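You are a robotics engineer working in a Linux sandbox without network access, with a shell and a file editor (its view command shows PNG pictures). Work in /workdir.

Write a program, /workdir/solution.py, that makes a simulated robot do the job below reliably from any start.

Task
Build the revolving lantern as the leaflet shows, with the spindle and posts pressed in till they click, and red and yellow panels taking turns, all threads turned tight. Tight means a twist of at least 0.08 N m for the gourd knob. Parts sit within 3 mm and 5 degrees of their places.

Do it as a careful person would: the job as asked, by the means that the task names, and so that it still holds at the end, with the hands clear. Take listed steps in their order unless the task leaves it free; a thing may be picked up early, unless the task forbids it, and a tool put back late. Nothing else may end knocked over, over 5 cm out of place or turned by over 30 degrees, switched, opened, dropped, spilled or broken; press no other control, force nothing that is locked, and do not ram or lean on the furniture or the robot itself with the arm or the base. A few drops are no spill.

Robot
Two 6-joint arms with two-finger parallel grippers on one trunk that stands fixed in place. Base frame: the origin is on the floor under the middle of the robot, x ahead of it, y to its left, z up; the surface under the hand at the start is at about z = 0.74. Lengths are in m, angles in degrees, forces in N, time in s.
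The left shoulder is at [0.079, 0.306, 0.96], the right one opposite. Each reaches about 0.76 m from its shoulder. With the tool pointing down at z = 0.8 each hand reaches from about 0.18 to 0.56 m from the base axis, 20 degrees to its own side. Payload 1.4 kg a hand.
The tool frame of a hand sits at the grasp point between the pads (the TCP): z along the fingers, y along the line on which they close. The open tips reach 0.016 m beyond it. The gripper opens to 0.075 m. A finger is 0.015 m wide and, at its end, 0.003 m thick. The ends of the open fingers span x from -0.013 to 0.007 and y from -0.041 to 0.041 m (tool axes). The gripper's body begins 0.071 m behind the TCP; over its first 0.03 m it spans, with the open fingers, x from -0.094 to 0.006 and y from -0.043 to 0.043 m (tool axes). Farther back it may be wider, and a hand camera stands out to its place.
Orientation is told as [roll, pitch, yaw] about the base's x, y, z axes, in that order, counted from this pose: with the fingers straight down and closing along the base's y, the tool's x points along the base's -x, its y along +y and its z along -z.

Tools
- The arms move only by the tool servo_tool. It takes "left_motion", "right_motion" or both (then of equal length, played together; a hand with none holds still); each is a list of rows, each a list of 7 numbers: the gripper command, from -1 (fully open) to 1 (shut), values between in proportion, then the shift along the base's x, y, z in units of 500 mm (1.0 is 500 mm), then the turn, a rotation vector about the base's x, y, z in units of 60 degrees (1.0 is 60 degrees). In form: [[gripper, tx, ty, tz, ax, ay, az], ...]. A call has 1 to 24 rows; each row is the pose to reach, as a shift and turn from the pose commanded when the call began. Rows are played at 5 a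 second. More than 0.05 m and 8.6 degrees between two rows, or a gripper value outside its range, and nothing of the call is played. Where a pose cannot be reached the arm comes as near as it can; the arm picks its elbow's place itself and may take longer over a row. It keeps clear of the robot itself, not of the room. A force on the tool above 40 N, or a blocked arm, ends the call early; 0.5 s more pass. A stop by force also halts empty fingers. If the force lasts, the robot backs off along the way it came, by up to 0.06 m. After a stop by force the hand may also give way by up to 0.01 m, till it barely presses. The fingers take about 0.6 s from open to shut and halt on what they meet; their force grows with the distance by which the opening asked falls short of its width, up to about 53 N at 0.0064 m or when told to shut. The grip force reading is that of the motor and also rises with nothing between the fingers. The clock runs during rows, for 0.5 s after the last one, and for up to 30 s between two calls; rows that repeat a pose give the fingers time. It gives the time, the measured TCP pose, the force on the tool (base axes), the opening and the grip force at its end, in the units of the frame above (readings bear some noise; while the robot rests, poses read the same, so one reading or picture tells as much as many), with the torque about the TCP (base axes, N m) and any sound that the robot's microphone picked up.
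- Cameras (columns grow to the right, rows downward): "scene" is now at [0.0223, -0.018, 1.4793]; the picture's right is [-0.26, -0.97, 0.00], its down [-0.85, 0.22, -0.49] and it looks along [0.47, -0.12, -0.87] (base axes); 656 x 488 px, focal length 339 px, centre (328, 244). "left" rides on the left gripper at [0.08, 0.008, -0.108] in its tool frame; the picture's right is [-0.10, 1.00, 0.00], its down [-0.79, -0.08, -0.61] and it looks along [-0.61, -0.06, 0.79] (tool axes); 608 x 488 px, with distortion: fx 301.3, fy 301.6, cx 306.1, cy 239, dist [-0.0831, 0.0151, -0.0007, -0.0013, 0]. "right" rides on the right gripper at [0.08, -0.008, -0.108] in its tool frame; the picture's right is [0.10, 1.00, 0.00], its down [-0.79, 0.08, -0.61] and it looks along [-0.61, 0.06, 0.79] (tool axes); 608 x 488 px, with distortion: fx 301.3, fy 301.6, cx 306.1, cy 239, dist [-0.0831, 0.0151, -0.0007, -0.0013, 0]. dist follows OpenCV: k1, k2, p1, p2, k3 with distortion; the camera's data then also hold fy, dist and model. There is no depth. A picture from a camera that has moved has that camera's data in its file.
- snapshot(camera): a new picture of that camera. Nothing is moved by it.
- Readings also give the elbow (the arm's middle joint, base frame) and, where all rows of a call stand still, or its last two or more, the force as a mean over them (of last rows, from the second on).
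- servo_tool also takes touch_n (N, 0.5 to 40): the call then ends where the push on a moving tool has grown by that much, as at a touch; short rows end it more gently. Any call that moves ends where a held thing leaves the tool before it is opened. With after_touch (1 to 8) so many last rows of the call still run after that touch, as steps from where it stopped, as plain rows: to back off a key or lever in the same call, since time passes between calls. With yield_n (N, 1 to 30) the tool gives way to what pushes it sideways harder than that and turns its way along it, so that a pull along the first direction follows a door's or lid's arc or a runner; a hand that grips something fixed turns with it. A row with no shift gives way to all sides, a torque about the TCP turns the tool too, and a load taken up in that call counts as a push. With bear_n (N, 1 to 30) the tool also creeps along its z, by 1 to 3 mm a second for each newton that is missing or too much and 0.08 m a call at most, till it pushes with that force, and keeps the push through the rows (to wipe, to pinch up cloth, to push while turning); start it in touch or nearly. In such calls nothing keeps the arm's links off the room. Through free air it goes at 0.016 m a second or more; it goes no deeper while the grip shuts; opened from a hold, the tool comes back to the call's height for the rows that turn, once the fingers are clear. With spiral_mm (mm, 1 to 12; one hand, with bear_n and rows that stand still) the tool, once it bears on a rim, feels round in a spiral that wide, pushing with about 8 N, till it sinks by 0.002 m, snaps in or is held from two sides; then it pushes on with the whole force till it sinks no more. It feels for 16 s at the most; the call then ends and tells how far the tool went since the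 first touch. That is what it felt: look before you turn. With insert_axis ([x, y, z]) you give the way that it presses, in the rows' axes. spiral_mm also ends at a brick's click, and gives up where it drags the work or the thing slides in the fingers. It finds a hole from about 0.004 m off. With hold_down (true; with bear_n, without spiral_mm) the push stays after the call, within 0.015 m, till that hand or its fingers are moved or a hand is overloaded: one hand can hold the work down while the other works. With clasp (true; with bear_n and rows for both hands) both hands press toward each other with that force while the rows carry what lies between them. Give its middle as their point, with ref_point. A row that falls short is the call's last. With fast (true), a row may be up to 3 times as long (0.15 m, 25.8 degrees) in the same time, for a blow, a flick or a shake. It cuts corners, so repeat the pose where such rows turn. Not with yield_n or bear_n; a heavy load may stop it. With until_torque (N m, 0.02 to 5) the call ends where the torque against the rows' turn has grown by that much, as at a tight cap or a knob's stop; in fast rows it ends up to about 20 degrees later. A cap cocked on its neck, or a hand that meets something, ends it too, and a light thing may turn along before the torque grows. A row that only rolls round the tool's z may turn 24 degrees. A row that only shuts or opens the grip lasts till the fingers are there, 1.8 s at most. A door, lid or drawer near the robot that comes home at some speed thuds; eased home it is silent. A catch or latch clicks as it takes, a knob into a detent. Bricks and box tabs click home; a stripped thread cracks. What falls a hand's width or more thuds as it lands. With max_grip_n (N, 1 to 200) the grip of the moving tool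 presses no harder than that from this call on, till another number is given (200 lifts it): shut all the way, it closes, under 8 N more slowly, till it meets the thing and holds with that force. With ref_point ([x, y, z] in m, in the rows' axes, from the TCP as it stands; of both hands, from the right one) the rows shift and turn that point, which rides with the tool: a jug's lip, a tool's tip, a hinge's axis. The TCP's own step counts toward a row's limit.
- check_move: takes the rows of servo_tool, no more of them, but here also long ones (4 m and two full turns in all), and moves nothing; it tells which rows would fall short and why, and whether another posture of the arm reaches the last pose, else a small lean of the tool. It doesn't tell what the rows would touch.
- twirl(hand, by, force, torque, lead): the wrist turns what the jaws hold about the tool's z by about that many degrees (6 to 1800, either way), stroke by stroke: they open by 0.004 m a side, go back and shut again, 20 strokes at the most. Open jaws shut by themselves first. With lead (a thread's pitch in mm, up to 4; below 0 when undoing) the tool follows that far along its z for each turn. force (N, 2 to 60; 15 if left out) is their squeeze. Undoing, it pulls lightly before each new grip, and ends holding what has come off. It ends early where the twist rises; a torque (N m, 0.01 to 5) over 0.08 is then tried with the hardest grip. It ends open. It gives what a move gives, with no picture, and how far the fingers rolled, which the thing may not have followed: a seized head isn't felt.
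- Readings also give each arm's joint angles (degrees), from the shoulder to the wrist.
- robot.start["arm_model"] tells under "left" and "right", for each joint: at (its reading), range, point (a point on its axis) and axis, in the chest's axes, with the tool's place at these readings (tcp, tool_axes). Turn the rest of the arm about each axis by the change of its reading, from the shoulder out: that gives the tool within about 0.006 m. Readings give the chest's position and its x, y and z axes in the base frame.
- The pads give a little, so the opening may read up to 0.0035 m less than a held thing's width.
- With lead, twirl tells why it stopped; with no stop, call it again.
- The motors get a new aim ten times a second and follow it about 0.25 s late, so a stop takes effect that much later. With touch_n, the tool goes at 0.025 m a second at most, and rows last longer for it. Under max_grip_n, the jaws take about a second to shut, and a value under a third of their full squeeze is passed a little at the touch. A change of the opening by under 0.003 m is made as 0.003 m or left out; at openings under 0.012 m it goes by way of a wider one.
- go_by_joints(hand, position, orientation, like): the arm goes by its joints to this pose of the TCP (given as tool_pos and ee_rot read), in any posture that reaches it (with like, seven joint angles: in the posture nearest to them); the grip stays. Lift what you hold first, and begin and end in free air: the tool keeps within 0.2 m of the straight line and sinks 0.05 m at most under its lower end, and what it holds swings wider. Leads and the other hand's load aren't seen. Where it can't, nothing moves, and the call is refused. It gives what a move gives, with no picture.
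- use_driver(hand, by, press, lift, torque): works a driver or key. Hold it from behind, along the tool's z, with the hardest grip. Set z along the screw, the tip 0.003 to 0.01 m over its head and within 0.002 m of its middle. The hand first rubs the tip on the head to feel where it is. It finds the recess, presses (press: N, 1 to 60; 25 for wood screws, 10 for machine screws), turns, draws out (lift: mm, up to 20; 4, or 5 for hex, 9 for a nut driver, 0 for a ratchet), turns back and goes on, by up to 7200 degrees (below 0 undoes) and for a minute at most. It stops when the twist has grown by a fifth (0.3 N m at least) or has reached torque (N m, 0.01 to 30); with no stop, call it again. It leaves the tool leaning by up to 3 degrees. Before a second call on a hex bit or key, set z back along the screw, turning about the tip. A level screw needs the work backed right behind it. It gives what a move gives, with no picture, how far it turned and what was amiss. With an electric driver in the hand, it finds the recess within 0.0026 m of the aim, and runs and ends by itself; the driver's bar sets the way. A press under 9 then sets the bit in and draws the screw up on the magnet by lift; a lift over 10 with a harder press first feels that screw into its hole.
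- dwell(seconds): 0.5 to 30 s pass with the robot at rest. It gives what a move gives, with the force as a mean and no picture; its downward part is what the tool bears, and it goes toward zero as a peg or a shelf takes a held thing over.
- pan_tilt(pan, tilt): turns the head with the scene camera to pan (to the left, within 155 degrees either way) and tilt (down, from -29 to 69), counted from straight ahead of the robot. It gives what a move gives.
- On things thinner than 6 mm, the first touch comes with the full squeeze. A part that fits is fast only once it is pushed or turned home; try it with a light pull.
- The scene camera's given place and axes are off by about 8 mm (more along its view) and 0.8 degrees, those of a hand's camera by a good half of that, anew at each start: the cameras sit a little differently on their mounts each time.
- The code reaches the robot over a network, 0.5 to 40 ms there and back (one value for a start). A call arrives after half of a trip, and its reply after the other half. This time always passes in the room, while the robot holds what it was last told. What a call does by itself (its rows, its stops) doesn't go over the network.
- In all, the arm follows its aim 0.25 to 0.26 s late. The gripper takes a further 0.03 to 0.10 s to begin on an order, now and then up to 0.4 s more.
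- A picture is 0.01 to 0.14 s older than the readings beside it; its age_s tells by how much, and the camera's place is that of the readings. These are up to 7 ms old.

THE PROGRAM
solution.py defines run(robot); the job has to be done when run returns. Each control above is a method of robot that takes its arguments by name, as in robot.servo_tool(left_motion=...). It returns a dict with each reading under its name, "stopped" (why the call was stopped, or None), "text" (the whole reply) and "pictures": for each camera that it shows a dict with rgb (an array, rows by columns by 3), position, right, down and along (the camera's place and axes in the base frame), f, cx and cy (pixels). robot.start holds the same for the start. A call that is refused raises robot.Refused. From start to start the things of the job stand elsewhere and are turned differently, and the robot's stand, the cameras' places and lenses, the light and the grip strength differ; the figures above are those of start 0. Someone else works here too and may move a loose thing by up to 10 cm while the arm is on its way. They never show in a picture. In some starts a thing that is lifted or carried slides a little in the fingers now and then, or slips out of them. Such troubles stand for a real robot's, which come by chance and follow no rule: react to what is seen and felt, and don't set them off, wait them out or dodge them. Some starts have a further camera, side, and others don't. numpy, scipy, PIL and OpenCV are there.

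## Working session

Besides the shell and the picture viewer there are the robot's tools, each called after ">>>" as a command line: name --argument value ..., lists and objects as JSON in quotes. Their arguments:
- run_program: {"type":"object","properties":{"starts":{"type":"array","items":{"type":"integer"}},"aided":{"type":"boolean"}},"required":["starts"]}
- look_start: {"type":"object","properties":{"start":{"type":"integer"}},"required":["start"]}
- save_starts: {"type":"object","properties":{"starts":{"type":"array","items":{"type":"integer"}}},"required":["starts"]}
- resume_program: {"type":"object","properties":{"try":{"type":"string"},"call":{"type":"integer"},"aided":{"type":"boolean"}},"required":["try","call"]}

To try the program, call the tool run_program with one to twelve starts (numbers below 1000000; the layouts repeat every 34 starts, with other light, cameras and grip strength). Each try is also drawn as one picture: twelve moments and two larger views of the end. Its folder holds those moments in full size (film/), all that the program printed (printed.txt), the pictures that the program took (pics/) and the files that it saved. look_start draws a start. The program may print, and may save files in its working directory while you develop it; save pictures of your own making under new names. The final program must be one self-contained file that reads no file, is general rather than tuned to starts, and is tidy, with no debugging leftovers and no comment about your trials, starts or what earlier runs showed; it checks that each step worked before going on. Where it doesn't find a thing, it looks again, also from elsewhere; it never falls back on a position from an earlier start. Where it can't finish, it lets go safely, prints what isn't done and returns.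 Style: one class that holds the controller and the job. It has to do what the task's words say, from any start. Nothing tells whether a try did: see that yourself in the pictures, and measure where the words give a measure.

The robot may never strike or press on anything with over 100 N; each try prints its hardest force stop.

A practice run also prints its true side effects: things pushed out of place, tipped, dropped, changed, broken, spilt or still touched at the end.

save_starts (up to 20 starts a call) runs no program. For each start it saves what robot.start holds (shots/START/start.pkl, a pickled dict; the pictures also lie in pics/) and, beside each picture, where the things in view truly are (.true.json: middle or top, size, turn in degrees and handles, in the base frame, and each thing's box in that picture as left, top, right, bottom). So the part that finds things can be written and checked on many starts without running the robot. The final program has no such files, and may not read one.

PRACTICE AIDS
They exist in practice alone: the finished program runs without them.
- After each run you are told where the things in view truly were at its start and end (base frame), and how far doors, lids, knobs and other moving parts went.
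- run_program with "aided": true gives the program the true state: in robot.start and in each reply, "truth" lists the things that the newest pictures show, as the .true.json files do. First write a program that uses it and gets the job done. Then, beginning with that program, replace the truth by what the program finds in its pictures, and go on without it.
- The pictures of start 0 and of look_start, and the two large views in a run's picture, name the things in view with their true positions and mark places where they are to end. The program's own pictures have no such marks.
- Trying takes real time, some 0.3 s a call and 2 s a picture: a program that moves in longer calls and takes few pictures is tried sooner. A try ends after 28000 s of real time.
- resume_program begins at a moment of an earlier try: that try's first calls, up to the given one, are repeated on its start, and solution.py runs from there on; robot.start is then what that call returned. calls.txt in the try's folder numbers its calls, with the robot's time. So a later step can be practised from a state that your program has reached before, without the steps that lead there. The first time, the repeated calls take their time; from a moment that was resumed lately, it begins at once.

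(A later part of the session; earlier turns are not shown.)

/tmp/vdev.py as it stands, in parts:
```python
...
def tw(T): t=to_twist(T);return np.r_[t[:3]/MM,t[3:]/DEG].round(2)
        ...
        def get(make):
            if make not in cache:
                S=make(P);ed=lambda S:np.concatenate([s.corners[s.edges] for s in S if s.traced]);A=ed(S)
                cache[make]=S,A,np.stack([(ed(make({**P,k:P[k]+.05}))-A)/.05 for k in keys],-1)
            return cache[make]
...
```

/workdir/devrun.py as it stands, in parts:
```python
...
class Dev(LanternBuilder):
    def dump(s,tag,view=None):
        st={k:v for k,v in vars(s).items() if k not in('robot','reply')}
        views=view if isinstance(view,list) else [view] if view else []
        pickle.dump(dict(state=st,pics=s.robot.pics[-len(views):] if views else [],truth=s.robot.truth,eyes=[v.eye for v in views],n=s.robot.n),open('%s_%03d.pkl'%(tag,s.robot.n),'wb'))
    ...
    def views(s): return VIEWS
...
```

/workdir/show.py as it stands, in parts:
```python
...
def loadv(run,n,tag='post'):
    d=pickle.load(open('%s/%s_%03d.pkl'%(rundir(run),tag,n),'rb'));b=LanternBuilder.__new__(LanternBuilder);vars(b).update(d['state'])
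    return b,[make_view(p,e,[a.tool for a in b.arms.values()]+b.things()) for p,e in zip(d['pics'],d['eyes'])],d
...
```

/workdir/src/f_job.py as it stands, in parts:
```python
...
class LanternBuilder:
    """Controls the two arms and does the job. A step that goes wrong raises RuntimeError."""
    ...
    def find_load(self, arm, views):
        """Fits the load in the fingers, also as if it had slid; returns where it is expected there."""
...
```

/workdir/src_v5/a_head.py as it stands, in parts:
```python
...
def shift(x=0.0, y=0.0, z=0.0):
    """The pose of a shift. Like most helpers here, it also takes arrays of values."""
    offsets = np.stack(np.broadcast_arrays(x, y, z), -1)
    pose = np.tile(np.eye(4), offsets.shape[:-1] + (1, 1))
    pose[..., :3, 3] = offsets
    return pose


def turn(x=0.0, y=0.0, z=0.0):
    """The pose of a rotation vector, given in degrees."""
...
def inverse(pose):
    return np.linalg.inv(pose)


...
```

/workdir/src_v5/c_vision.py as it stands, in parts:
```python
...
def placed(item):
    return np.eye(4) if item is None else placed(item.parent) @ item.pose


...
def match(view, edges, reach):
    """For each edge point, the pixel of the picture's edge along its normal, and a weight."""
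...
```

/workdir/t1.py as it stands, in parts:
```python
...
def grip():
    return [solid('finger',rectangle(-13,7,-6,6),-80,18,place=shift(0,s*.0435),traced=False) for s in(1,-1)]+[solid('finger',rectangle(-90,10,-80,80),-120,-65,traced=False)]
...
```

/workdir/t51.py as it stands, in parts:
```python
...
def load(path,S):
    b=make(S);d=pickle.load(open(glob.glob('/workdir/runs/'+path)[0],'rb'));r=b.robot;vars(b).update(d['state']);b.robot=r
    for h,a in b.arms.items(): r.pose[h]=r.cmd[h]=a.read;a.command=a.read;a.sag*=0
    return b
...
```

View /workdir/v/m.png

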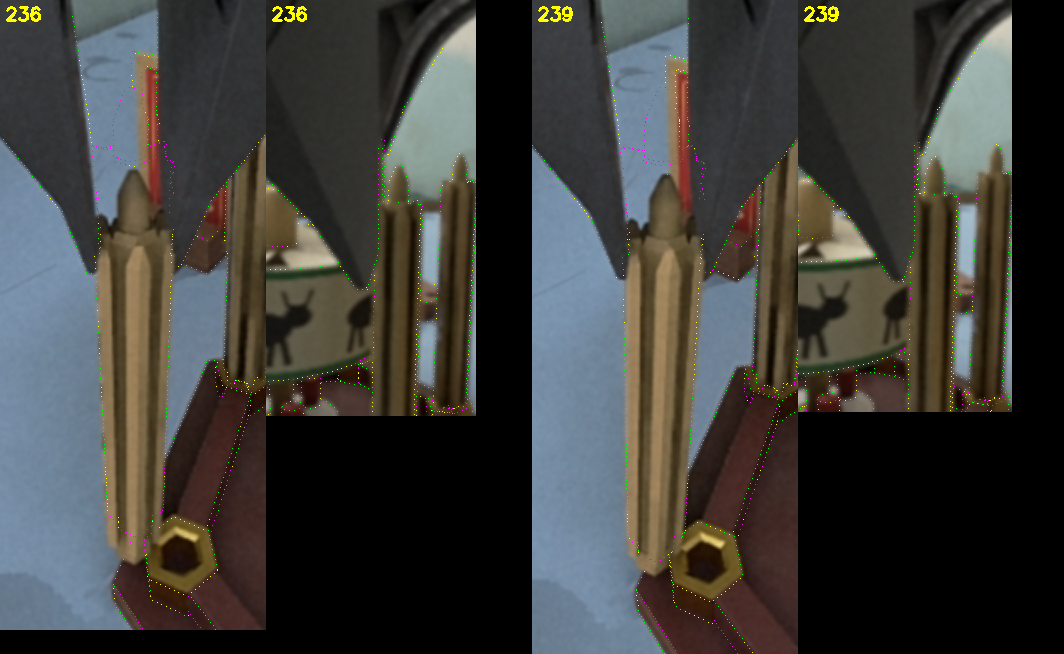

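```bash
cd /workdir; grep "SLID" runs/0[23]*/log.txt | cut -c1-120; cat > t60.py <<'E'
from show import *
b,vs,d=loadv('031_start373',236)
a=b.arms['left'];t=a.load;G=a.grip.pose.copy();P=t.pose.copy()
for dz in range(6,-34,-2):
    t.pose=P@shift(z=dz*MM);a.grip.pose=G
    fit([(v,[t]) for v in vs[::-1]],[a.grip],search=False,reaches=(4,2.5,2))
    print(dz,t.count,t.total,'%.2f'%t.seen,tw(inverse(G)@a.grip.pose))
E
python3 t60.py
```

```text
runs/023_start102/log.txt:SLID ring [-0.39  0.17  0.08  0.32 -0.68 -0.59]
runs/023_start102/log.txt:SLID post 4 [ 1.41 -0.16 -0.59 -0.67  0.21  0.24]
runs/023_start102/log.txt:SLID knob [ 0.56  0.1  -1.18 -0.01 -1.77  0.06]
runs/023_start102/log.txt:SLID knob [ 0.26 -0.03 -0.36  0.26  1.9  -0.  ]
runs/023_start132/log.txt:SLID post 6 [ 0.2   0.08  2.81 -0.08  0.52  0.01]
runs/023_start132/log.txt:SLID panel 6 [-0.17 -0.04 -2.91 -0.33 -0.29 -0.39]
runs/023_start132/log.txt:SLID panel 3 [-3.38  0.11 -1.48 -0.38 -0.02 -0.66]
runs/023_start132/log.txt:SLID knob [-5.03  0.09  8.57 -0.06  6.69 -0.01]
runs/024_start205/log.txt:SLID post 5 [-0.54 -0.09  0.9  -0.12  0.26 -0.03]
runs/024_start213/log.txt:SLID post 5 [-0.81 -0.07  0.8  -0.08  0.24  0.01]
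runs/024_start216/log.txt:SLID post 6 [-0.63 -0.16 -3.43  0.17  0.82 -0.13]
runs/024_start216/log.txt:SLID panel 1 [ 2.38 -0.17  2.79  0.68  0.06 -0.13]
runs/024_start216/log.txt:SLID crown [-1.94  0.14  0.69  0.79 13.81 -0.  ]
runs/024_start228/log.txt:SLID post 5 [ 0.64 -0.09  0.08 -0.13 -0.42  0.01]
runs/024_start228/log.txt:SLID post 5 [ 1.18  0.15  1.72  0.12 -0.05 -0.18]
runs/025_start241/log.txt:SLID crown [-1.71 -0.14  1.62 -0.98 13.64 -0.29]
runs/025_start244/log.txt:SLID post 4 [  0.16  -0.32   5.6   -0.35 -16.1    0.16]
runs/025_start244/log.txt:SLID post 4 [-0.05  0.51 -5.04  1.33 -1.89 -0.53]
runs/025_start245/log.txt:SLID post 4 [ 0.19 -0.2  -0.25 -0.16 -0.05  0.06]
runs/025_start245/log.txt:SLID post 6 [ 0.46 -0.16 -0.59 -0.82  0.12  0.27]
runs/025_start245/log.txt:SLID post 6 [-1.05 -0.16  0.67  0.14 -1.17 -0.06]
runs/025_start245/log.txt:SLID knob [ 0.94  0.1  -2.09  0.39  0.75 -0.06]
runs/025_start248/log.txt:SLID spindle [-9.27 -0.2   1.99  0.07  0.5  -0.01]
runs/025_start248/log.txt:SLID ring [-0.07 -0.01  1.12 -0.22 -1.5   0.11]
runs/025_start248/log.txt:SLID post 6 [-0.73 -0.43  0.04 -0.47 -0.55  0.19]
runs/025_start255/log.txt:SLID post 5 [ 1.06 -0.08  2.12 -0.15 -0.    0.01]
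runs/025_start255/log.txt:SLID panel 4 [ 3.01 -0.36 -4.68  0.09  0.   -0.47]
runs/025_start255/log.txt:SLID knob [ 0.93 -0.21 -1.84 -0.01 -1.78  0.07]
runs/025_start259/log.txt:SLID post 4 [ 1.24 -0.13 -0.92 -0.22 -0.94 -0.02]
runs/025_start261/log.txt:SLID post 6 [ 3.06 -0.02  2.19 -0.03 -0.36  0.03]
runs/025_start261/log.txt:SLID post 6 [ 0.33 -0.12  3.23  0.2   2.27  0.01]
runs/025_start261/log.txt:SLID post 6 [ 2.75  0.03  3.78 -0.2   4.61  0.13]
runs/025_start261/log.txt:SLID post 6 [ 3.99 -0.06  9.03 -0.01  3.99  0.09]
runs/025_start264/log.txt:SLID spindle [-7.29 -0.02  1.01 -0.06  2.97  0.1 ]
runs/025_start264/log.txt:SLID post 1 [-3.02 -0.4   1.64 -0.73  0.23  0.62]
runs/025_start270/log.txt:SLID crown [ 1.86 -0.19 -0.48 -0.84 -7.88 -1.46]
runs/025_start270/log.txt:SLID knob [-0.14 -0.08 -2.47  0.32  1.07 -0.03]
runs/027_start317/log.txt:SLID post 2 [ 2.97  0.29 -3.1  -0.05 -1.05 -0.08]
runs/027_start317/log.txt:SLID post 3 [ 0.51 -0.26 -1.   -0.59 -0.11  0.32]
runs/027_start317/log.txt:SLID crown [ 2.06 -0.1   4.92  0.68  0.39  2.2 ]
runs/027_start319/log.txt:SLID crown [  1.89  -0.19   2.07  -1.24 -12.22  -2.55]
runs/027_start321/log.txt:SLID post 3 [ 3.6  -0.17  5.74 -0.07 -0.85  0.09]
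runs/027_start321/log.txt:SLID post 6 [-0.28 -0.17  0.15 -0.23  0.2  -0.01]
runs/027_start321/log.txt:SLID knob [-0.73 -0.1   0.66  0.37 -1.37 -0.05]
runs/027_start322/log.txt:SLID spindle [-5.41 -0.13  2.34  0.01  3.18  0.1 ]
runs/027_start322/log.txt:SLID post 5 [-0.18 -0.21  3.97 -0.07  0.95 -0.02]
runs/027_start324/log.txt:SLID post 2 [ 0.37 -0.12  0.46 -0.11  0.82 -0.05]
runs/027_start324/log.txt:SLID panel 1 [ 4.22 -0.4  -3.4  -0.03 -0.62  0.23]
runs/027_start326/log.txt:SLID post 2 [ 0.42 -0.23  0.1  -0.35  3.    0.07]
runs/027_start328/log.txt:SLID post 1 [ 4.02 -0.04  7.89 -0.06 -1.9  -0.06]
runs/027_start328/log.txt:SLID post 2 [ 1.34  0.06  0.02  0.   -0.38 -0.02]
runs/027_start328/log.txt:SLID post 2 [ 1.54 -0.01 -1.5  -0.57 -0.59  0.1 ]
runs/027_start328/log.txt:SLID post 2 [ 1.17 -0.17  4.97  0.64 14.39 -0.3 ]
runs/027_start328/log.txt:SLID post 2 [-2.89  0.06 -5.42  0.03 12.18 -0.09]
runs/027_start328/log.txt:SLID post 2 [-0.53 -0.02 -1.88  0.99  9.53 -0.41]
runs/027_start328/log.txt:SLID post 2 [-1.09 -0.03 -1.57 -1.2  11.34  0.43]
runs/027_start328/log.txt:SLID post 2 [ 1.23 -0.05  1.75 -0.78 10.42  0.25]
runs/027_start328/log.txt:SLID post 2 [ 3.17 -0.1   0.06  0.41  8.46 -0.12]
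runs/027_start328/log.txt:SLID post 2 [ 2.69 -0.04 -2.08 -0.03  2.47 -0.  ]
runs/027_start331/log.txt:SLID post 4 [-1.56 -0.26  1.69 -0.38  0.25  0.15]
runs/027_start331/log.txt:SLID post 6 [-0.49 -0.19  0.31 -0.13 -0.26  0.05]
runs/031_start340/log.txt:SLID post 4 [ 0.09  0.11 -0.6   0.07 -0.12  0.09]
runs/031_start340/log.txt:SLID post 5 [-0.16 -0.01  0.1  -0.02  0.06  0.06]
runs/031_start345/log.txt:SLID post 2 [ 1.96 -0.14  0.87 -0.19  3.72 -0.04]
runs/031_start345/log.txt:SLID panel 1 [ 2.35 -0.51 -2.8   0.22  0.78  0.57]
runs/031_start345/log.txt:SLID crown [ 1.82 -0.04  6.04  1.92 -0.4   3.21]
runs/031_start348/log.txt:SLID post 6 [-0.01 -0.29  0.1  -0.01 -0.1   0.06]
runs/031_start348/log.txt:SLID panel 4 [ 0.17 -0.05 -0.26  0.64 -0.15 -0.32]
runs/031_start348/log.txt:SLID knob [-0.81 -0.05 -0.35  0.28 -2.57 -0.06]
runs/031_start349/log.txt:SLID spindle [-3.95 -0.14  4.21 -0.04  1.88  0.11]
runs/031_start350/log.txt:SLID post 2 [ 3.19  0.1  -2.7  -0.23 -0.22  0.17]
runs/031_start350/log.txt:SLID post 5 [ 0.21  0.05 -0.15  0.05  0.16 -0.01]
runs/031_start350/log.txt:SLID post 6 [-0.92 -0.16 -0.77 -0.21  0.69  0.12]
runs/031_start362/log.txt:SLID post 4 [-0.73 -0.18  1.3  -0.23  0.14  0.07]
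runs/031_start362/log.txt:SLID panel 5 [ 4.89 -0.44 -3.47  0.39 -0.88  0.78]
runs/031_start362/log.txt:SLID panel 5 [-0.58  0.03  6.59 -0.35 -2.4   0.13]
runs/031_start362/log.txt:SLID panel 3 [-1.04  0.26  0.01  0.69  0.36  0.27]
runs/031_start365/log.txt:SLID knob [-0.28 -0.07  0.38  0.03 -0.31 -0.01]
runs/031_start367/log.txt:SLID post 1 [ 9.18  0.26  8.13  0.37 13.07 -0.22]
runs/031_start367/log.txt:SLID panel 6 [ 0.47 -0.2  -1.9  -0.32  0.84  0.45]
runs/031_start367/log.txt:SLID crown [ 3.57 -0.49  5.44 -1.6   1.06 -3.02]
runs/031_start367/log.txt:SLID knob [-1.84  0.16  1.3   0.12  0.7  -0.02]
runs/031_start368/log.txt:SLID spindle [-2.5  -0.12  2.24 -0.12  1.3   0.09]
runs/031_start371/log.txt:SLID knob [-0.22 -0.    0.24  0.35 -0.3  -0.08]
runs/031_start373/log.txt:SLID post 1 [-0.82 -0.47  1.13 -0.7  -0.07  0.36]
runs/031_start373/log.txt:SLID post 2 [ 3.15  0.14 -0.72  0.01  1.08  0.04]
runs/031_start373/log.txt:SLID post 5 [-0.89  0.1  -0.99 -1.18  1.02  0.4 ]
runs/031_start373/log.txt:SLID post 5 [ 2.43  0.12  0.47 -0.94 -1.05  0.41]
runs/031_start373/log.txt:SLID post 5 [-0.98  0.23  3.67  0.27  2.48 -0.09]
runs/031_start373/log.txt:SLID post 5 [-4.2   0.11  1.18 -0.01 -3.75 -0.01]
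runs/031_start373/log.txt:SLID post 5 [ 9.04  0.11 -0.46 -0.71  0.62  0.31]
runs/031_start373/log.txt:SLID post 5 [ 1.82  0.03 -0.2  -0.26 -1.07  0.08]
6 85.0 173.0 0.49 [-0.03 -0.01 -0.55 -0.16  0.64  0.06]
4 91.0 173.0 0.53 [ 0.11  0.02 -0.04 -0.19  0.93  0.07]
2 87.0 167.0 0.52 [-0.27 -0.04 -0.77 -0.24  1.04  0.08]
0 84.0 167.0 0.50 [-0.05 -0.04 -0.54 -0.23  0.93  0.08]
-2 89.0 163.0 0.55 [-0.08 -0.04 -0.62 -0.32  1.59  0.12]
-4 88.0 167.0 0.53 [ 0.17 -0.04 -0.08 -0.29  1.27  0.11]
-6 92.0 161.0 0.57 [-0.06 -0.06 -0.72 -0.28  1.04  0.11]
-8 94.0 163.0 0.58 [ 0.29 -0.06 -0.31 -0.26  0.56  0.1 ]
-10 94.0 159.0 0.59 [ 0.21 -0.07 -0.25 -0.36  1.31  0.13]
-12 103.0 161.0 0.64 [ 0.43 -0.13 -0.28 -0.39  0.89  0.15]
-14 108.0 158.0 0.68 [ 1.04 -0.19  0.19 -0.36  0.17  0.15]
-16 114.0 159.0 0.72 [ 0.39 -0.21 -0.93 -0.36  0.1   0.16]
-18 121.0 152.0 0.80 [ 1.09 -0.18 -0.01 -0.28 -0.65  0.11]
-20 120.0 159.0 0.75 [ 0.38 -0.17 -1.2  -0.25 -0.66  0.11]
-22 102.0 154.0 0.66 [ 0.34 -0.16 -1.06 -0.26 -0.28  0.11]
-24 100.0 147.0 0.68 [ 0.   -0.2  -1.63 -0.24 -0.53  0.1 ]
-26 89.0 152.0 0.59 [ 0.57 -0.17 -0.99 -0.17 -1.14  0.08]
-28 79.0 141.0 0.56 [ 0.58 -0.15 -1.18 -0.17 -1.32  0.08]
-30 71.0 146.0 0.49 [ 0.21 -0.07 -0.76 -0.27  0.34  0.11]
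-32 68.0 147.0 0.46 [ 0.53 -0.09 -0.28 -0.25  0.24  0.11]
```

```bash
cd /workdir; grep -n "" runs/031_start373/log.txt | sed -n '/#271 /,$p' | grep -v "PLAN\|rel post" | cut -c1-200 | head -100
```

```text
303:  #271 t257.2  l 4rows g0 d[ -0.4   0.1 -13.1] r[0.1 0.2 0. ] -> [347.6   3.2 912.4] F[4.6, 2.1, 11.0] M[0.62, -0.43, -0.05] w17.7  
305:  #272 t258.1  l 2rows g0 d[-0.1  0.  -4. ] r[ 0.  0. -0.] -> [349.3   1.4 912.2] F[3.9, 2.2, 10.6] M[0.64, -0.41, -0.01] w17.7  
307:  #273 t258.9  l 1rows g0 d[ 0.3 -2.  20.9] r[-0. -0. -0.] -> [338.8  10.4 913.2] F[3.1, 2.2, 2.8] M[0.57, -0.46, 0.12] w17.7  
308:SLID post 5 [-4.2   0.11  1.18 -0.01 -3.75 -0.01]
309:LOOK #275 left 0.52s tool[ 0.31  0.17 -0.32 -0.06 -0.01 -0.08] grip[-4.23  0.15  1.5  -0.01 -3.79 -0.01] all 0.63 base:0.68/801(1.0) postrack:0.92/145(9.8) panelrack:0.63/222(1.0) post5:0.22/130(1
310:  #276 t260.2  l 1rows g0 d[ 3.2 -4.8 -1.2] r[ 1.1  1.1 -0.7] -> [341.5   6.9 912.9] F[0.1, 5.2, 4.8] M[0.52, -0.49, 0.04] w17.7  
311:  #277 t260.9  l 1rows g0 d[ 1.8 -2.4 -0.1] r[-0.5 -0.5 -0.3] -> [341.9   6.2 913. ] F[1.1, 5.1, 4.7] M[0.51, -0.47, 0.05] w17.7  
312:  #278 t261.6  l 1rows g0 d[ 1.4 -1.8 -0.2] r[-0.5 -0.5 -0.2] -> [341.8   5.  913.1] F[4.6, 3.6, 6.4] M[0.62, -0.36, 0.05] w17.7  
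313:  #279 t262.4  l 1rows g0 d[ 1.5 -0.8 -0.3] r[-0.4 -0.2 -0.1] -> [341.9   5.1 912.9] F[1.6, 4.0, 5.5] M[0.55, -0.4, 0.09] w17.7  
314:  #280 t263.7  l 4rows g0 d[  0.9  -1.  -13. ] r[-0.4 -0.2 -0.1] -> [349.3  -4.3 913. ] F[1.3, 4.5, 10.5] M[0.64, -0.39, 0.04] w17.7  
316:  #281 t264.6  l 2rows g0 d[-0.1  0.  -4. ] r[-0.  0.  0.] -> [351.1  -6.2 913. ] F[1.9, 3.5, 11.8] M[0.75, -0.33, 0.13] w17.7  
318:TROUBLE the post 5 does not go in ['mount', 'enter']
319:=== MARK trouble call 281 t 264.6
320:  #282 t265.8  l 3rows g0 d[ 9.7 -9.8 52. ] r[-2.8 -2.4 -0.1] -> [331.5 -16.5 934.7] F[-0.2, 1.6, -0.9] M[0.01, -0.13, 0.02] w16.6  
321:  #283 t266.7  l 2rows g0 d[-1.8 -1.3 32.2] r[-0.3  0.9 -0.6] -> [332.1 -16.3 963. ] F[1.1, 2.1, -0.6] M[0.11, -0.17, -0.01] w16.6  
322:  #284 t267.6  l 2rows g0 d[ 2.4  1.  33.6] r[ 0.2  0.  -0.1] -> [333.6 -15.1 998.4] F[-1.7, 2.5, -2.7] M[0.16, -0.22, 0.06] w16.6  
323:  #285 t268.5  l 2rows g0 d[ 2.1  1.  35.1] r[ 0.1 -0.  -0.2] -> [ 334.8  -15.4 1034.4] F[-1.3, 2.7, -1.3] M[0.12, -0.18, -0.02] w16.6  
324:  #286 t270.4  r 6rows g75 d[-62.5  18.7   2.9] r[ 1.6  0.8 34.2] -> [ 264.9 -217.1  901.4] F[-3.0, -0.2, -1.3] M[0.01, -0.04, -0.03] w74.9  
325:  #287 t272.1  l 6rows g0 d[  10.2   20.1 -107.5] r[ 4.6 -3.9  2.9] -> [337.8  -3.5 931.4] F[3.9, -1.5, 2.4] M[0.07, 0.06, -0.03] w16.6  
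326:SLID post 5 [ 9.04  0.11 -0.46 -0.71  0.62  0.31]
327:LOOK #289 left 0.51s tool[ 0.93 -2.88 -0.15  0.32  0.1  -0.11] grip[ 8.17  0.2   0.45 -0.92 -1.09  0.39] all 0.63 base:0.68/628(1.4) postrack:0.84/95(1.4) panelrack:0.60/35(1.2) post5:0.29/160(7.1
328:  #290 t273.4  l 1rows g0 d[10.   1.1 -9.1] r[1.4 0.3 1. ] -> [346.6  -5.4 930.6] F[-3.0, 1.8, 2.0] M[0.06, 0.06, -0.01] w16.6  
329:LOOK #292 left 0.49s tool[-0.08 -1.51 -0.22  0.19 -0.04  0.02] grip[ 1.26 -0.12  1.19  0.14  1.34 -0.06] all 0.64 base:0.70/596(0.9) postrack:0.89/98(1.1) panelrack:0.54/37(2.2) post5:0.32/167(4.5
330:  #293 t274.6  l 1rows g0 d[  5.6   7.4 -11.1] r[ 1.1 -1.2  0.8] -> [362.2 -10.  928.9] F[2.6, -1.9, 7.1] M[0.06, 0.14, 0.04] w16.6  
331:  #294 t275.3  l 1rows g0 d[-7.2 10.7 -9.2] r[3.  1.4 0.1] -> [362.3 -10.5 928.3] F[1.5, -1.9, 8.2] M[-0.11, 0.08, 0.0] w16.6  
332:  #295 t276.0  l 1rows g0 d[-7.3 11.1 -8.8] r[2.9 1.6 0.1] -> [360.9  -8.5 927.7] F[1.9, -2.8, 11.0] M[-0.14, 0.14, 0.02] w16.4  
333:  #296 t276.7  l 1rows g0 d[-6.2  9.5 -8.3] r[ 2.7  1.5 -0.1] -> [360.8  -6.9 927.2] F[1.3, -3.1, 13.1] M[-0.17, 0.19, -0.01] w16.4  
334:  #297 t278.6  l 7rows g0 d[ -6.6   8.3 -20.7] r[ 2.2  1.7 -0.1] -> [374.3  -9.4 921.7] F[2.7, -1.7, 15.7] M[-0.15, 0.21, 0.02] w16.6  
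336:  #298 t279.6  l 2rows g0 d[-0.1  0.  -3.9] r[-0.  0.  0.] -> [379.1 -11.8 919.9] F[2.7, -2.3, 14.2] M[-0.15, 0.14, 0.03] w16.6  
338:  #299 t280.3  l 1rows g0 d[ 0.8 -0.  20.8] r[ 0. -0. -0.] -> [369.7  -1.6 924.1] F[2.2, -1.8, 11.1] M[-0.27, 0.02, 0.01] w16.6  
339:LOOK #301 left 0.50s tool[-3.13  0.08 -1.53 -0.01 -0.28 -0.18] grip[-0.37  0.02 -0.03  0.05  0.29 -0.02] all 0.60 base:0.63/580(1.9) postrack:0.93/101(2.0) panelrack:0.21/39(2.8) post5:0.15/151(3.
340:  #302 t281.5  l 1rows g0 d[-17.1   6.3  -8.7] r[ 0.9  3.3 -0.4] -> [362.7   1.6 924.3] F[3.8, -2.9, 15.7] M[-0.17, -0.01, 0.03] w16.6  
341:  #303 t282.2  l 1rows g0 d[-10.7   3.3  -7.6] r[ 0.8  2.9 -0.1] -> [360.1   3.  923. ] F[2.0, 0.1, 18.2] M[-0.12, -0.12, 0.02] w16.6  
342:  #304 t282.9  l 1rows g0 d[-8.6  2.2 -6.6] r[0.7 2.3 0. ] -> [359.6   3.7 921.5] F[3.4, -0.2, 21.5] M[-0.02, -0.12, 0.06] w16.6  
343:  #305 t283.7  l 1rows g0 d[-8.2  1.6 -5.4] r[ 0.8  1.9 -0.1] -> [358.6   3.1 920.8] F[4.7, 0.1, 23.3] M[0.03, -0.08, 0.02] w16.6  
344:  #306 t285.9  l 6rows g0 d[ -7.9   2.1 -17.6] r[0.9 1.8 0.1] -> [383.6 -22.5 924.3] F[0.7, -0.5, 1.0] M[-0.02, -0.13, 0.02] w16.6  {'stopped': 'stopped in row 6 (left hand): the arm was blocked; 
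346:  #307 t289.8  l 17rows g0 d[-34.9  28.3 -26.3] r[ 6.5  8.1 -0.1] -> [373.3 -16.  921.1] F[4.3, -2.3, 7.3] M[0.06, -0.04, -0.02] w16.6  {'stops so far': 1}
348:  #308 t290.5  l 1rows g0 d[ 2.  -0.3 20.7] r[ 0. -0. -0.] -> [344.7   9.7 911.5] F[0.9, -0.7, 0.4] M[-0.03, -0.1, 0.03] w16.6  {'stops so far': 1}
349:SLID post 5 [ 1.82  0.03 -0.2  -0.26 -1.07  0.08]
350:LOOK #310 left 0.50s tool[ 1.73  0.83  1.56 -0.23 -0.05  0.04] grip[ 1.29  0.03  0.03 -0.35 -2.76  0.13] all 0.66 base:0.63/700(1.9) postrack:0.89/145(3.2) panelrack:0.59/32(2.2) post5:0.17/172(5.
351:  #311 t291.8  l 1rows g0 d[ 7.6 -7.4  4.2] r[0.5 1.3 0.1] -> [347.    4.  909.8] F[-2.1, 2.0, -1.7] M[-0.02, -0.03, -0.02] w16.6  {'stops so far': 1}
352:  #312 t292.5  l 1rows g0 d[ 5.2 -2.   5.9] r[-0.9 -1.2  0.1] -> [351.    1.5 915.4] F[0.0, -0.6, -1.1] M[0.03, 0.01, -0.02] w16.6  {'stops so far': 1}
353:  #313 t293.2  l 1rows g0 d[2.  0.  1.4] r[-0.5 -0.7  0.1] -> [352.6   1.1 914.7] F[-3.3, 1.8, -1.7] M[-0.04, -0.02, -0.02] w16.6  {'stops so far': 1}
354:  #314 t293.9  l 1rows g0 d[0.7 0.3 1.9] r[-0.2 -0.4  0. ] -> [353.3   1.6 915.3] F[-0.2, -0.7, -0.5] M[0.04, -0.03, -0.04] w16.6  {'stops so far': 1}
355:  #315 t295.3  l 4rows g0 d[ -0.4  -0.1 -11.4] r[-0.  -0.2 -0. ] -> [354.    2.1 907.5] F[0.0, -0.4, 0.6] M[0.0, -0.02, -0.01] w16.6  {'stops so far': 1}
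357:  #316 t296.2  l 2rows g0 d[-1.5  0.2 -8.1] r[-0.  0.  0.] -> [354.5   0.6 902.5] F[2.2, -0.9, 1.3] M[0.04, 0.07, 0.04] w16.6  {'stops so far': 1}
358:  #318 t298.1  l 7rows g0 d[ -9.2  11.4 -12.2] r[3.4 2.8 0.1] -> [345.   14.2 889.1] F[-4.5, 3.3, -1.4] M[-0.06, -0.05, 0.05] w16.6  {'stops so far': 1}
359:  #320 t300.1  l 7rows g0 d[ -7.3   8.6 -24.8] r[2.3 1.8 0.1] -> [336.   24.4 858.9] F[1.1, -2.7, -0.4] M[0.0, -0.02, 0.06] w16.6  {'stops so far': 1}
360:  #322 t302.1  l 7rows g0 d[ -9.2  10.3 -40.1] r[2.2 1.8 0. ] -> [324.4  34.6 820.5] F[-1.0, 1.2, -0.7] M[-0.02, -0.02, -0.01] w16.6  {'stops so far': 1}
361:  #324 t304.2  l 8rows g0 d[-10.8  11.8 -46.4] r[2.1 1.7 0. ] -> [310.3  51.  772.6] F[-2.6, 2.0, -0.5] M[0.03, 0.02, 0.03] w16.6  {'stops so far': 1}
362:  #326 t306.3  l 8rows g0 d[-12.1  13.1 -53.5] r[ 2.   1.5 -0. ] -> [310.   49.  767.3] F[0.1, 0.4, 25.8] M[0.21, 0.13, 0.0] w16.6  {'stops so far': 1}
363:  #328 t308.1  l 6rows g0 d[ -9.8  10.9 -12.4] r[ 2.2  1.7 -0. ] -> [308.   51.  761.5] F[-0.2, 1.1, 31.7] M[0.18, 0.17, -0.02] w16.6  {'stops so far': 1}
364:  #330 t309.3  l 6rows g0 d[-10.1  11.2 -12. ] r[ 2.1  1.7 -0. ] -> [306.   52.8 765.9] F[0.1, -0.2, 1.2] M[-0.01, -0.01, 0.0] w16.6  {'stopped': 'stopped in row 4 (left hand): the force on the to
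366:  #331 t311.0  l 6rows g0 d[ 45.6 -51.  134.2] r[-11.   -9.8  -0.5] -> [352.6   4.7 887.5] F[1.2, -0.5, -1.5] M[-0.03, -0.08, -0.03] w16.6  {'stops so far': '2, the hardest at 41 N'}
368:  #332 t312.0  l 2rows g0 d[ 0.1 -0.   3.5] r[ 0. -0. -0.] -> [352.6   4.7 890.1] F[0.5, -0.6, -1.0] M[0.0, -0.04, -0.01] w16.6  {'stops so far': '2, the hardest at 41 N'}
370:  #333 t312.7  l 1rows g0 d[ -0.6   0.1 -15.8] r[-0.  0.  0.] -> [352.7   4.  881. ] F[0.4, -0.3, 1.0] M[0.0, 0.0, 0.01] w16.6  {'stops so far': '2, the hardest at 41 N'}
371:  #334 t313.4  l 1rows g30 d[0. 0. 0.] r[0. 0. 0.] -> [352.8   3.9 880.5] F[-1.5, 1.4, -0.5] M[0.03, -0.03, 0.01] w29.6  {'stops so far': '2, the hardest at 41 N'}
372:  #335 t314.3  l 2rows g30 d[ 4.   2.  47.3] r[ 0.4 -0.8  0.2] -> [355.3   6.1 923.5] F[1.4, -0.9, -1.0] M[-0.04, -0.07, 0.06] w29.6  {'stops so far': '2, the hardest at 41 N'}
373:LOOK #337 left 0.38s tool[ 1.03 -0.53  0.88  0.01  0.1   0.04]  all 0.69 base:0.75/655(1.4) postrack:0.95/163(1.2) panelrack:0.56/50(2.5) post5:0.09/180(0.4)
374:TROUBLE the post 5 is not seen in its place ['mount', 'let_go', 'let_go', 'confirm']
375:=== MARK trouble call 337 t 314.3
376:  #338 t318.9  r 18rows g75 d[ -50.  -297.6  100.7] r[ -19.    35.9 -124.1] -> [ 215.9 -514.  1001.9] F[-0.3, 0.5, -1.1] M[0.01, -0.01, 0.01] w74.9  {'stops so far': '2, the hardest at 41 N'}
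377:  #339 t320.0  l 3rows g75 d[ 1.5 25.7 60.7] r[  3.7  -2.2 -12.7] -> [355.6  31.5 984.5] F[-0.1, 0.2, -0.6] M[-0.03, -0.03, 0.07] w74.6  {'stops so far': '2, the hardest at 41 N'}
378:LOOK #340 left 0.24s tool[-0.35  0.23  0.21 -0.09 -0.12  0.06]  all 0.70 base:0.88/289(1.7) postrack:0.93/94(2.6) panelrack:0.60/42(2.1) post5:0.20/109(2.0)
379:  #341 t323.8  l 15rows g75 d[-161.   507.6   16.5] r[ 2.   9.  98.4] -> [ 197.1  539.3 1002.1] F[0.4, 1.0, 0.1] M[0.04, 0.0, 0.0] w74.6  {'stops so far': '2, the hardest at 41 N'}
380:FIND post 5 True 1.3s seen 0.75/82 [ 384.83   33.38  749.1   111.13  -47.6  -120.04]
384:TROUBLE no hand can bring the post 5 to its place ['mount', 'fetch', 'prepare']
385:=== MARK trouble call 342 t 323.8
389:TROUBLE no hand can bring the post 5 to its place ['mount', 'fetch', 'prepare']
390:=== MARK trouble call 342 t 323.8
394:TROUBLE no hand can bring the post 5 to its place ['mount', 'fetch', 'prepare']
395:=== MARK trouble call 342 t 323.8
399:TROUBLE no hand can bring the post 5 to its place ['mount', 'fetch', 'prepare']
400:=== MARK trouble call 342 t 323.8
401:=== MARK post 5 call 342 t 323.8
```

```bash
cd /workdir; nproc; free -g | head -2; cat > t61.py <<'E'
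"""index looks with a load"""
from show import *
import re
out=[]
for d in sorted(glob.glob('runs/02[457]_*')+glob.glob('runs/031_*')):
    try: L=open(d+'/log.txt').read().splitlines()
    except: continue
    prev=None
    for l in L:
        m=re.match(r'LOOK #(\d+) (\w+) .* grip\[(.*?)\] all (\S+) (.*)',l)
        if m:
            n=int(m[1])
            if not os.path.exists('%s/pre_%03d.pkl'%(d,n)): continue
            p=pickle.load(open('%s/post_%03d.pkl'%(d,n),'rb'))['state'];t=p['arms'][m[2]].load
            out.append((d[5:],n,t.kind,t.name,round(t.seen,2),int(t.total),prev!=t.name));prev=t.name
pickle.dump(out,open('loads.pkl','wb'))
for k in sorted({o[2] for o in out}):
    s=np.array([o[4] for o in out if o[2]==k]);print(k,len(s),np.percentile(s,[0,1,5,25,50,75,100]).round(2))
print([o[:5] for o in out if o[4]<0.45])
E
python3 t61.py
```

```text
2
               total        used        free      shared  buff/cache   available
Mem:               3           0           3           0           0           3
crown 71 [0.64 0.64 0.67 0.71 0.72 0.73 0.79]
knob 77 [0.54 0.56 0.58 0.63 0.73 0.81 0.87]
panel 434 [0.49 0.57 0.65 0.73 0.81 0.86 0.96]
post 501 [0.15 0.24 0.43 0.57 0.66 0.73 0.87]
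ring 79 [0.43 0.45 0.5  0.58 0.7  0.84 0.95]
rotor 79 [0.6  0.62 0.65 0.7  0.73 0.76 0.8 ]
spindle 98 [0.68 0.68 0.69 0.72 0.74 0.77 0.84]
[('024_start205', 323, 'post', 'post 6', np.float64(0.44)), ('025_start241', 52, 'ring', 'ring', np.float64(0.43)), ('025_start241', 256, 'post', 'post 6', np.float64(0.44)), ('025_start241', 259, 'post', 'post 6', np.float64(0.38)), ('025_start245', 314, 'post', 'post 6', np.float64(0.4)), ('025_start248', 224, 'post', 'post 4', np.float64(0.43)), ('025_start252', 230, 'post', 'post 4', np.float64(0.38)), ('025_start252', 233, 'post', 'post 4', np.float64(0.4)), ('025_start255', 251, 'post', 'post 4', np.float64(0.44)), ('025_start261', 331, 'post', 'post 6', np.float64(0.43)), ('025_start261', 339, 'post', 'post 6', np.float64(0.41)), ('025_start270', 347, 'post', 'post 6', np.float64(0.35)), ('027_start317', 210, 'post', 'post 4', np.float64(0.39)), ('027_start319', 226, 'post', 'post 4', np.float64(0.42)), ('027_start321', 231, 'post', 'post 4', np.float64(0.42)), ('027_start322', 291, 'post', 'post 6', np.float64(0.44)), ('027_start328', 363, 'post', 'post 2', np.float64(0.26)), ('027_start328', 372, 'post', 'post 2', np.float64(0.24)), ('027_start328', 381, 'post', 'post 2', np.float64(0.31)), ('027_start328', 390, 'post', 'post 2', np.float64(0.27)), ('031_start362', 238, 'post', 'post 4', np.float64(0.42)), ('031_start362', 241, 'post', 'post 4', np.float64(0.43)), ('031_start373', 239, 'post', 'post 5', np.float64(0.43)), ('031_start373', 248, 'post', 'post 5', np.float64(0.27)), ('031_start373', 257, 'post', 'post 5', np.float64(0.23)), ('031_start373', 266, 'post', 'post 5', np.float64(0.2)), ('031_start373', 275, 'post', 'post 5', np.float64(0.22)), ('031_start373', 289, 'post', 'post 5', np.float64(0.29)), ('031_start373',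 292, 'post', 'post 5', np.float64(0.32)), ('031_start373', 301, 'post', 'post 5', np.float64(0.15)), ('031_start373', 310, 'post', 'post 5', np.float64(0.17))]
```

```bash
cd /workdir; cat > t62.py <<'E'
"""axis scan on recorded looks: undetected slides?"""
from show import *
cv2.setNumThreads(1)
L=[o for o in pickle.load(open('loads.pkl','rb')) if o[2] in('post',)]
k0=int(sys.argv[1]);res=[]
for o in L[k0::2]:
    b,vs,d=loadv(o[0],o[1]);a=[a for a in b.arms.values() if a.load is not None][0];t=a.load;G=a.grip.pose.copy();P=t.pose.copy();sc=[]
    ds=np.arange(9,-28,-3)
    for dz in ds:
        t.pose=P@shift(z=dz*MM);a.grip.pose=G
        fit([(v,[t]) for v in vs[::-1]],[a.grip],reaches=(4,2))
        sc.append((t.count+20)*t.seen)
    sc=np.array(sc);res.append((o,sc));k=sc.argmax()
    if abs(ds[k])>3 or sc[k]>1.15*sc[3]: print(o[:4],o[4],ds[k],(sc/sc[3]).round(2),flush=True)
pickle.dump(res,open('scan%d.pkl'%k0,'wb'))
E
export OMP_NUM_THREADS=1 OPENBLAS_NUM_THREADS=1; time (python3 t62.py 0 > o0.txt & python3 t62.py 1 > o1.txt; wait); sort o0.txt o1.txt | grep -v "328\|start373', [23][4-9]\|start373', 3" | cut -c1-170
```

```text
('024_start205', 179, 'post', 'post 1') 0.52 3 [0.83 1.03 1.28 1.   0.98 0.85 0.76 0.87 0.84 0.84 0.91 0.72 0.73]
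('024_start213', 159, 'post', 'post 2') 0.64 3 [0.8  0.85 1.16 1.   0.95 0.57 0.71 0.64 0.7  0.62 0.54 0.54 0.62]
('024_start213', 162, 'post', 'post 2') 0.64 3 [0.87 0.93 1.17 1.   0.89 0.78 0.67 0.64 0.7  0.69 0.64 0.63 0.65]
('024_start216', 271, 'post', 'post 6') 0.48 -6 [0.79 0.7  1.   1.   0.97 1.11 0.85 0.78 0.77 0.83 0.83 0.81 0.83]
('024_start228', 249, 'post', 'post 5') 0.53 -6 [0.76 0.92 1.08 1.   1.12 1.48 1.2  1.1  1.11 0.92 0.78 0.74 0.75]
('024_start228', 252, 'post', 'post 5') 0.57 -3 [0.77 0.77 0.86 1.   1.17 1.12 0.99 0.97 0.82 0.68 0.66 0.62 0.59]
('025_start241', 256, 'post', 'post 6') 0.44 -3 [0.84 0.84 1.13 1.   1.31 0.85 0.79 0.74 0.8  0.78 0.79 0.71 0.83]
('025_start245', 335, 'post', 'post 6') 0.46 6 [0.92 1.18 1.09 1.   1.01 1.12 0.83 0.8  0.78 0.75 0.74 0.81 0.63]
('025_start248', 285, 'post', 'post 6') 0.46 -3 [1.03 1.06 0.96 1.   1.39 1.1  1.03 0.99 0.84 0.81 0.63 0.61 0.74]
('025_start255', 141, 'post', 'post 1') 0.66 3 [0.91 0.98 1.18 1.   0.85 0.85 0.75 0.81 0.79 0.72 0.73 0.69 0.64]
('025_start259', 391, 'post', 'post 4') 0.47 9 [1.05 0.96 0.8  1.   0.8  0.89 0.83 0.68 0.66 0.67 0.62 0.52 0.52]
('025_start261', 212, 'post', 'post 2') 0.56 -6 [0.83 0.86 0.99 1.   1.2  1.48 1.36 1.18 0.92 0.89 0.75 0.84 0.9 ]
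('025_start261', 215, 'post', 'post 2') 0.54 -9 [0.83 0.79 0.86 1.   0.88 1.18 1.26 1.06 0.89 0.82 0.74 0.67 0.69]
('025_start261', 331, 'post', 'post 6') 0.43 -12 [0.82 0.77 0.83 1.   0.89 0.73 0.77 1.13 0.82 0.7  0.5  0.68 0.36]
('025_start261', 339, 'post', 'post 6') 0.41 -9 [0.55 0.62 0.95 1.   0.81 0.92 1.01 0.58 0.74 0.55 0.51 0.45 0.46]
('025_start261', 347, 'post', 'post 6') 0.52 3 [0.84 0.96 1.21 1.   0.93 0.73 0.62 0.69 0.61 0.53 0.5  0.61 0.49]
('025_start270', 347, 'post', 'post 6') 0.35 3 [0.46 0.89 1.37 1.   1.08 0.78 0.71 0.79 0.8  0.95 0.76 0.87 0.81]
('027_start317', 240, 'post', 'post 5') 0.54 -6 [0.52 0.88 0.93 1.   1.03 1.44 0.99 0.96 0.9  0.78 0.69 0.66 0.61]
('027_start317', 243, 'post', 'post 5') 0.6 -3 [0.73 0.96 1.02 1.   1.54 1.29 0.94 0.93 0.72 0.77 0.68 0.67 0.64]
('027_start317', 250, 'post', 'post 5') 0.58 -3 [0.63 0.81 1.01 1.   1.36 0.95 0.8  0.77 0.65 0.66 0.58 0.52 0.51]
('027_start317', 284, 'post', 'post 6') 0.49 3 [0.61 0.93 1.48 1.   0.9  0.87 0.53 0.6  0.57 0.6  0.53 0.49 0.42]
('027_start319', 167, 'post', 'post 2') 0.57 -6 [0.98 0.98 1.04 1.   1.01 1.06 0.95 0.85 0.68 0.79 0.72 0.61 0.65]
('027_start324', 193, 'post', 'post 3') 0.65 -6 [0.81 0.83 0.88 1.   1.24 1.34 1.09 0.91 0.75 0.79 0.81 0.78 0.72]
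('027_start324', 291, 'post', 'post 6') 0.59 6 [0.75 1.03 1.02 1.   0.91 0.65 0.64 0.8  0.64 0.6  0.6  0.44 0.53]
('027_start324', 294, 'post', 'post 6') 0.51 6 [0.69 1.06 0.96 1.   0.77 0.69 0.66 0.67 0.76 0.72 0.52 0.58 0.6 ]
('031_start362', 136, 'post', 'post 1') 0.61 3 [0.98 1.05 1.23 1.   1.01 0.94 0.89 0.9  1.13 1.13 0.99 1.   0.9 ]
('031_start367', 122, 'post', 'post 1') 0.6 -18 [0.87 0.98 0.92 1.   1.03 1.09 1.12 1.07 1.35 1.42 1.31 1.13 1.14]
('031_start367', 125, 'post', 'post 1') 0.6 -15 [0.87 0.98 0.95 1.   1.   1.03 1.1  1.18 1.56 1.47 1.33 1.09 1.1 ]
('031_start367', 184, 'post', 'post 2') 0.62 3 [0.84 0.98 1.22 1.   0.93 0.81 0.78 0.78 0.82 0.74 0.62 0.63 0.65]
('031_start369', 274, 'post', 'post 6') 0.51 -3 [0.76 0.7  1.02 1.   1.18 0.88 0.85 0.83 0.75 0.66 0.79 0.72 0.77]
('031_start373', 236, 'post', 'post 5') 0.49 -21 [0.9  1.08 0.99 1.   0.95 1.02 1.18 1.47 1.6  1.82 1.87 1.34 1.03]
('031_start373', 239, 'post', 'post 5') 0.43 -21 [0.91 0.92 0.91 1.   1.13 1.47 1.51 1.43 1.39 1.4  1.55 1.07 0.97]
real	1m52.401s
user	3m39.351s
sys	0m0.839s
```

```bash
cd /workdir; cat > t63.py <<'E'
"""synthetic slides on recorded looks"""
from show import *
cv2.setNumThreads(1)
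def merit(t): return (t.count+20)*t.seen
def A(arm,views):
    return LanternBuilder.find_load(None,arm,views)
def B(arm,views,drops=(0,9,18,27)):
    grip,sights=arm.grip,[(v,[arm.load]) for v in views[::-1]]
    before,doubt,fits=grip.pose,grip.doubt,[]
    down=-placed(grip)[2,:3]*(1,0,1)*MM
    for m,grip.doubt,drop in [(1.12,doubt,0)]+[(1,SLID_IN_GRIP,d) for d in drops]:
        grip.pose=before@shift(*drop*down)
        fit(sights,[grip],search=True,reaches=(4,2.5,2));fits.append((m*merit(arm.load),grip.pose))
    k=np.argmax([f[0] for f in fits]);grip.pose,grip.doubt=fits[k][1],doubt
    return grip.pose if k else before
def C(arm,views,starts=(0,),drops=range(-6,28,3)):
    grip,sights=arm.grip,[(v,[arm.load]) for v in views[::-1]]
    before,doubt,fits=grip.pose,grip.doubt,[]
    down=-placed(grip)[2,:3]*(1,0,1)*MM
    for m,grip.doubt,drop in [(1.12,doubt,0)]+[(1,SLID_IN_GRIP,d) for d in starts]:
        grip.pose=before@shift(*drop*down)
        fit(sights,[grip],search=True,reaches=(4,2.5,2));fits.append((m*merit(arm.load),grip.pose))
    best=max(fits,key=lambda f:f[0])[1];grip.doubt=doubt
    for drop in drops:
        if drop:
            grip.pose=best@shift(*-drop*MM*arm.load.pose[:3,2]*(1,0,1))
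            fit(sights,[grip],reaches=(4,2));fits.append((merit(arm.load),grip.pose))
    k=np.argmax([f[0] for f in fits]);grip.pose,grip.doubt=fits[k][1],doubt
    return grip.pose if k else before
def D(arm,views): return C(arm,views,(0,14),range(-12,16,3))
V=dict(A=A,B=B,C=C,D=D)
def trial(f,a,vs,G):
    a.grip.pose=G;t0=time.process_time();p=f(a,vs);fit([(v,[a.load]) for v in vs],[a.grip],[p])
    return merit(a.load),a.grip.pose.copy(),time.process_time()-t0
if __name__=='__main__':
    L=[o for o in pickle.load(open('loads.pkl','rb')) if o[6] and not(o[0][-3:] in('328','373') and o[4]<.45)];rng=np.random.default_rng(1);S=[]
    for k,n in dict(post=70,panel=24,spindle=10,knob=10,crown=6,rotor=6,ring=6).items():
        l=[o for o in L if o[2]==k];S+=[l[i] for i in rng.permutation(len(l))[:n]]
    k0=int(sys.argv[1]);res=[]
    for i,o in list(enumerate(S))[k0::2]:
        rng=np.random.default_rng(i)
        b,vs,d=loadv(o[0],o[1]);a=[a for a in b.arms.values() if a.load is not None][0];G=a.grip.pose.copy()
        down=-placed(a.grip)[2,:3]*(1,0,1)*MM;out=[]
        mx=dict(post=24,panel=20,spindle=18).get(o[2],12)
        for drop,x,r in [(0,0,0),(rng.uniform(3,mx),0,0),(rng.uniform(3,mx),rng.normal(0,2),rng.uniform(-15,15))]:
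            G0=G@inverse(shift(*drop*down)@shift(x*MM)@turn(y=r))
            out.append(((drop,x,r),{n:trial(f,a,vs,G0) for n,f in V.items()}))
        res.append((o,a.load.pose,G,out));pickle.dump(res,open('syn%d.pkl'%k0,'wb'))
E
cat > t64.py <<'E'
from vdev import *
R=sum((pickle.load(open('syn%d.pkl'%k,'rb')) for k in(0,1)),[]);T={}
for o,P,G,out in R:
    best=max((r for _,d in out for r in d.values()),key=lambda r:r[0])[1]@P
    for j,(_,d) in enumerate(out):
        for n,r in d.items():
            e=tw(inverse(best)@r[1]@P);T.setdefault((o[2],j,n),[]).append((np.hypot(*e[:2]),abs(e[2]),r[2]))
for k in sorted({k[:2] for k in T}):
    print(k,' | '.join('%s lat>2:%d z>3:%d z>5:%d %.2fs'%(n,(e[:,0]>2).sum(),(e[:,1]>3).sum(),(e[:,1]>5).sum(),e[:,2].mean()) for n in sorted({q[2] for q in T}) for e in [np.array(T[k+(n,)])]),len(T[k+(sorted({q[2] for q in T})[0],)]))
E
export OMP_NUM_THREADS=1 OPENBLAS_NUM_THREADS=1; time (python3 t63.py 0 & python3 t63.py 1; wait); python3 t64.py
```

```text
('crown', 0) A lat>2:0 z>3:0 z>5:0 0.30s | B lat>2:0 z>3:0 z>5:0 0.60s | C lat>2:0 z>3:0 z>5:0 0.90s | D lat>2:0 z>3:0 z>5:0 0.87s 6
('crown', 1) A lat>2:0 z>3:0 z>5:0 0.30s | B lat>2:0 z>3:0 z>5:0 0.60s | C lat>2:0 z>3:0 z>5:0 0.89s | D lat>2:0 z>3:0 z>5:0 0.87s 6
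('crown', 2) A lat>2:0 z>3:1 z>5:1 0.30s | B lat>2:0 z>3:0 z>5:0 0.60s | C lat>2:0 z>3:0 z>5:0 0.88s | D lat>2:0 z>3:0 z>5:0 0.86s 6
('knob', 0) A lat>2:0 z>3:0 z>5:0 0.13s | B lat>2:0 z>3:0 z>5:0 0.26s | C lat>2:0 z>3:0 z>5:0 0.37s | D lat>2:0 z>3:0 z>5:0 0.37s 10
('knob', 1) A lat>2:1 z>3:0 z>5:0 0.13s | B lat>2:0 z>3:0 z>5:0 0.26s | C lat>2:0 z>3:0 z>5:0 0.37s | D lat>2:0 z>3:0 z>5:0 0.37s 10
('knob', 2) A lat>2:1 z>3:1 z>5:0 0.13s | B lat>2:0 z>3:0 z>5:0 0.25s | C lat>2:1 z>3:2 z>5:1 0.37s | D lat>2:0 z>3:0 z>5:0 0.37s 10
('panel', 0) A lat>2:0 z>3:0 z>5:0 0.15s | B lat>2:0 z>3:0 z>5:0 0.30s | C lat>2:0 z>3:0 z>5:0 0.40s | D lat>2:0 z>3:0 z>5:0 0.41s 24
('panel', 1) A lat>2:1 z>3:6 z>5:6 0.14s | B lat>2:1 z>3:0 z>5:0 0.30s | C lat>2:0 z>3:2 z>5:0 0.40s | D lat>2:0 z>3:0 z>5:0 0.41s 24
('panel', 2) A lat>2:2 z>3:5 z>5:3 0.15s | B lat>2:1 z>3:0 z>5:0 0.30s | C lat>2:3 z>3:1 z>5:0 0.41s | D lat>2:2 z>3:0 z>5:0 0.41s 24
('post', 0) A lat>2:2 z>3:3 z>5:1 0.17s | B lat>2:1 z>3:0 z>5:0 0.33s | C lat>2:2 z>3:1 z>5:1 0.47s | D lat>2:2 z>3:1 z>5:1 0.47s 70
('post', 1) A lat>2:5 z>3:45 z>5:42 0.17s | B lat>2:3 z>3:3 z>5:2 0.33s | C lat>2:3 z>3:1 z>5:1 0.47s | D lat>2:3 z>3:4 z>5:3 0.47s 70
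('post', 2) A lat>2:28 z>3:46 z>5:39 0.17s | B lat>2:14 z>3:15 z>5:12 0.33s | C lat>2:27 z>3:11 z>5:11 0.47s | D lat>2:17 z>3:12 z>5:12 0.47s 70
('ring', 0) A lat>2:0 z>3:0 z>5:0 0.13s | B lat>2:0 z>3:0 z>5:0 0.25s | C lat>2:0 z>3:0 z>5:0 0.35s | D lat>2:0 z>3:0 z>5:0 0.35s 6
('ring', 1) A lat>2:0 z>3:2 z>5:1 0.12s | B lat>2:0 z>3:0 z>5:0 0.25s | C lat>2:0 z>3:0 z>5:0 0.34s | D lat>2:0 z>3:0 z>5:0 0.35s 6
('ring', 2) A lat>2:1 z>3:2 z>5:1 0.12s | B lat>2:0 z>3:0 z>5:0 0.25s | C lat>2:0 z>3:0 z>5:0 0.35s | D lat>2:0 z>3:0 z>5:0 0.35s 6
('rotor', 0) A lat>2:0 z>3:0 z>5:0 0.14s | B lat>2:0 z>3:0 z>5:0 0.28s | C lat>2:0 z>3:0 z>5:0 0.39s | D lat>2:0 z>3:0 z>5:0 0.40s 6
('rotor', 1) A lat>2:0 z>3:0 z>5:0 0.14s | B lat>2:0 z>3:0 z>5:0 0.29s | C lat>2:0 z>3:0 z>5:0 0.40s | D lat>2:0 z>3:0 z>5:0 0.40s 6
('rotor', 2) A lat>2:1 z>3:1 z>5:1 0.14s | B lat>2:0 z>3:0 z>5:0 0.29s | C lat>2:0 z>3:0 z>5:0 0.39s | D lat>2:0 z>3:0 z>5:0 0.39s 6
('spindle', 0) A lat>2:0 z>3:0 z>5:0 0.13s | B lat>2:0 z>3:0 z>5:0 0.26s | C lat>2:0 z>3:0 z>5:0 0.35s | D lat>2:0 z>3:0 z>5:0 0.36s 10
('spindle', 1) A lat>2:0 z>3:6 z>5:6 0.13s | B lat>2:0 z>3:0 z>5:0 0.26s | C lat>2:0 z>3:0 z>5:0 0.35s | D lat>2:0 z>3:0 z>5:0 0.36s 10
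('spindle', 2) A lat>2:2 z>3:5 z>5:4 0.13s | B lat>2:0 z>3:0 z>5:0 0.26s | C lat>2:1 z>3:1 z>5:0 0.35s | D lat>2:1 z>3:1 z>5:0 0.36s 10
real	4m42.575s
user	9m14.641s
sys	0m0.480s
```

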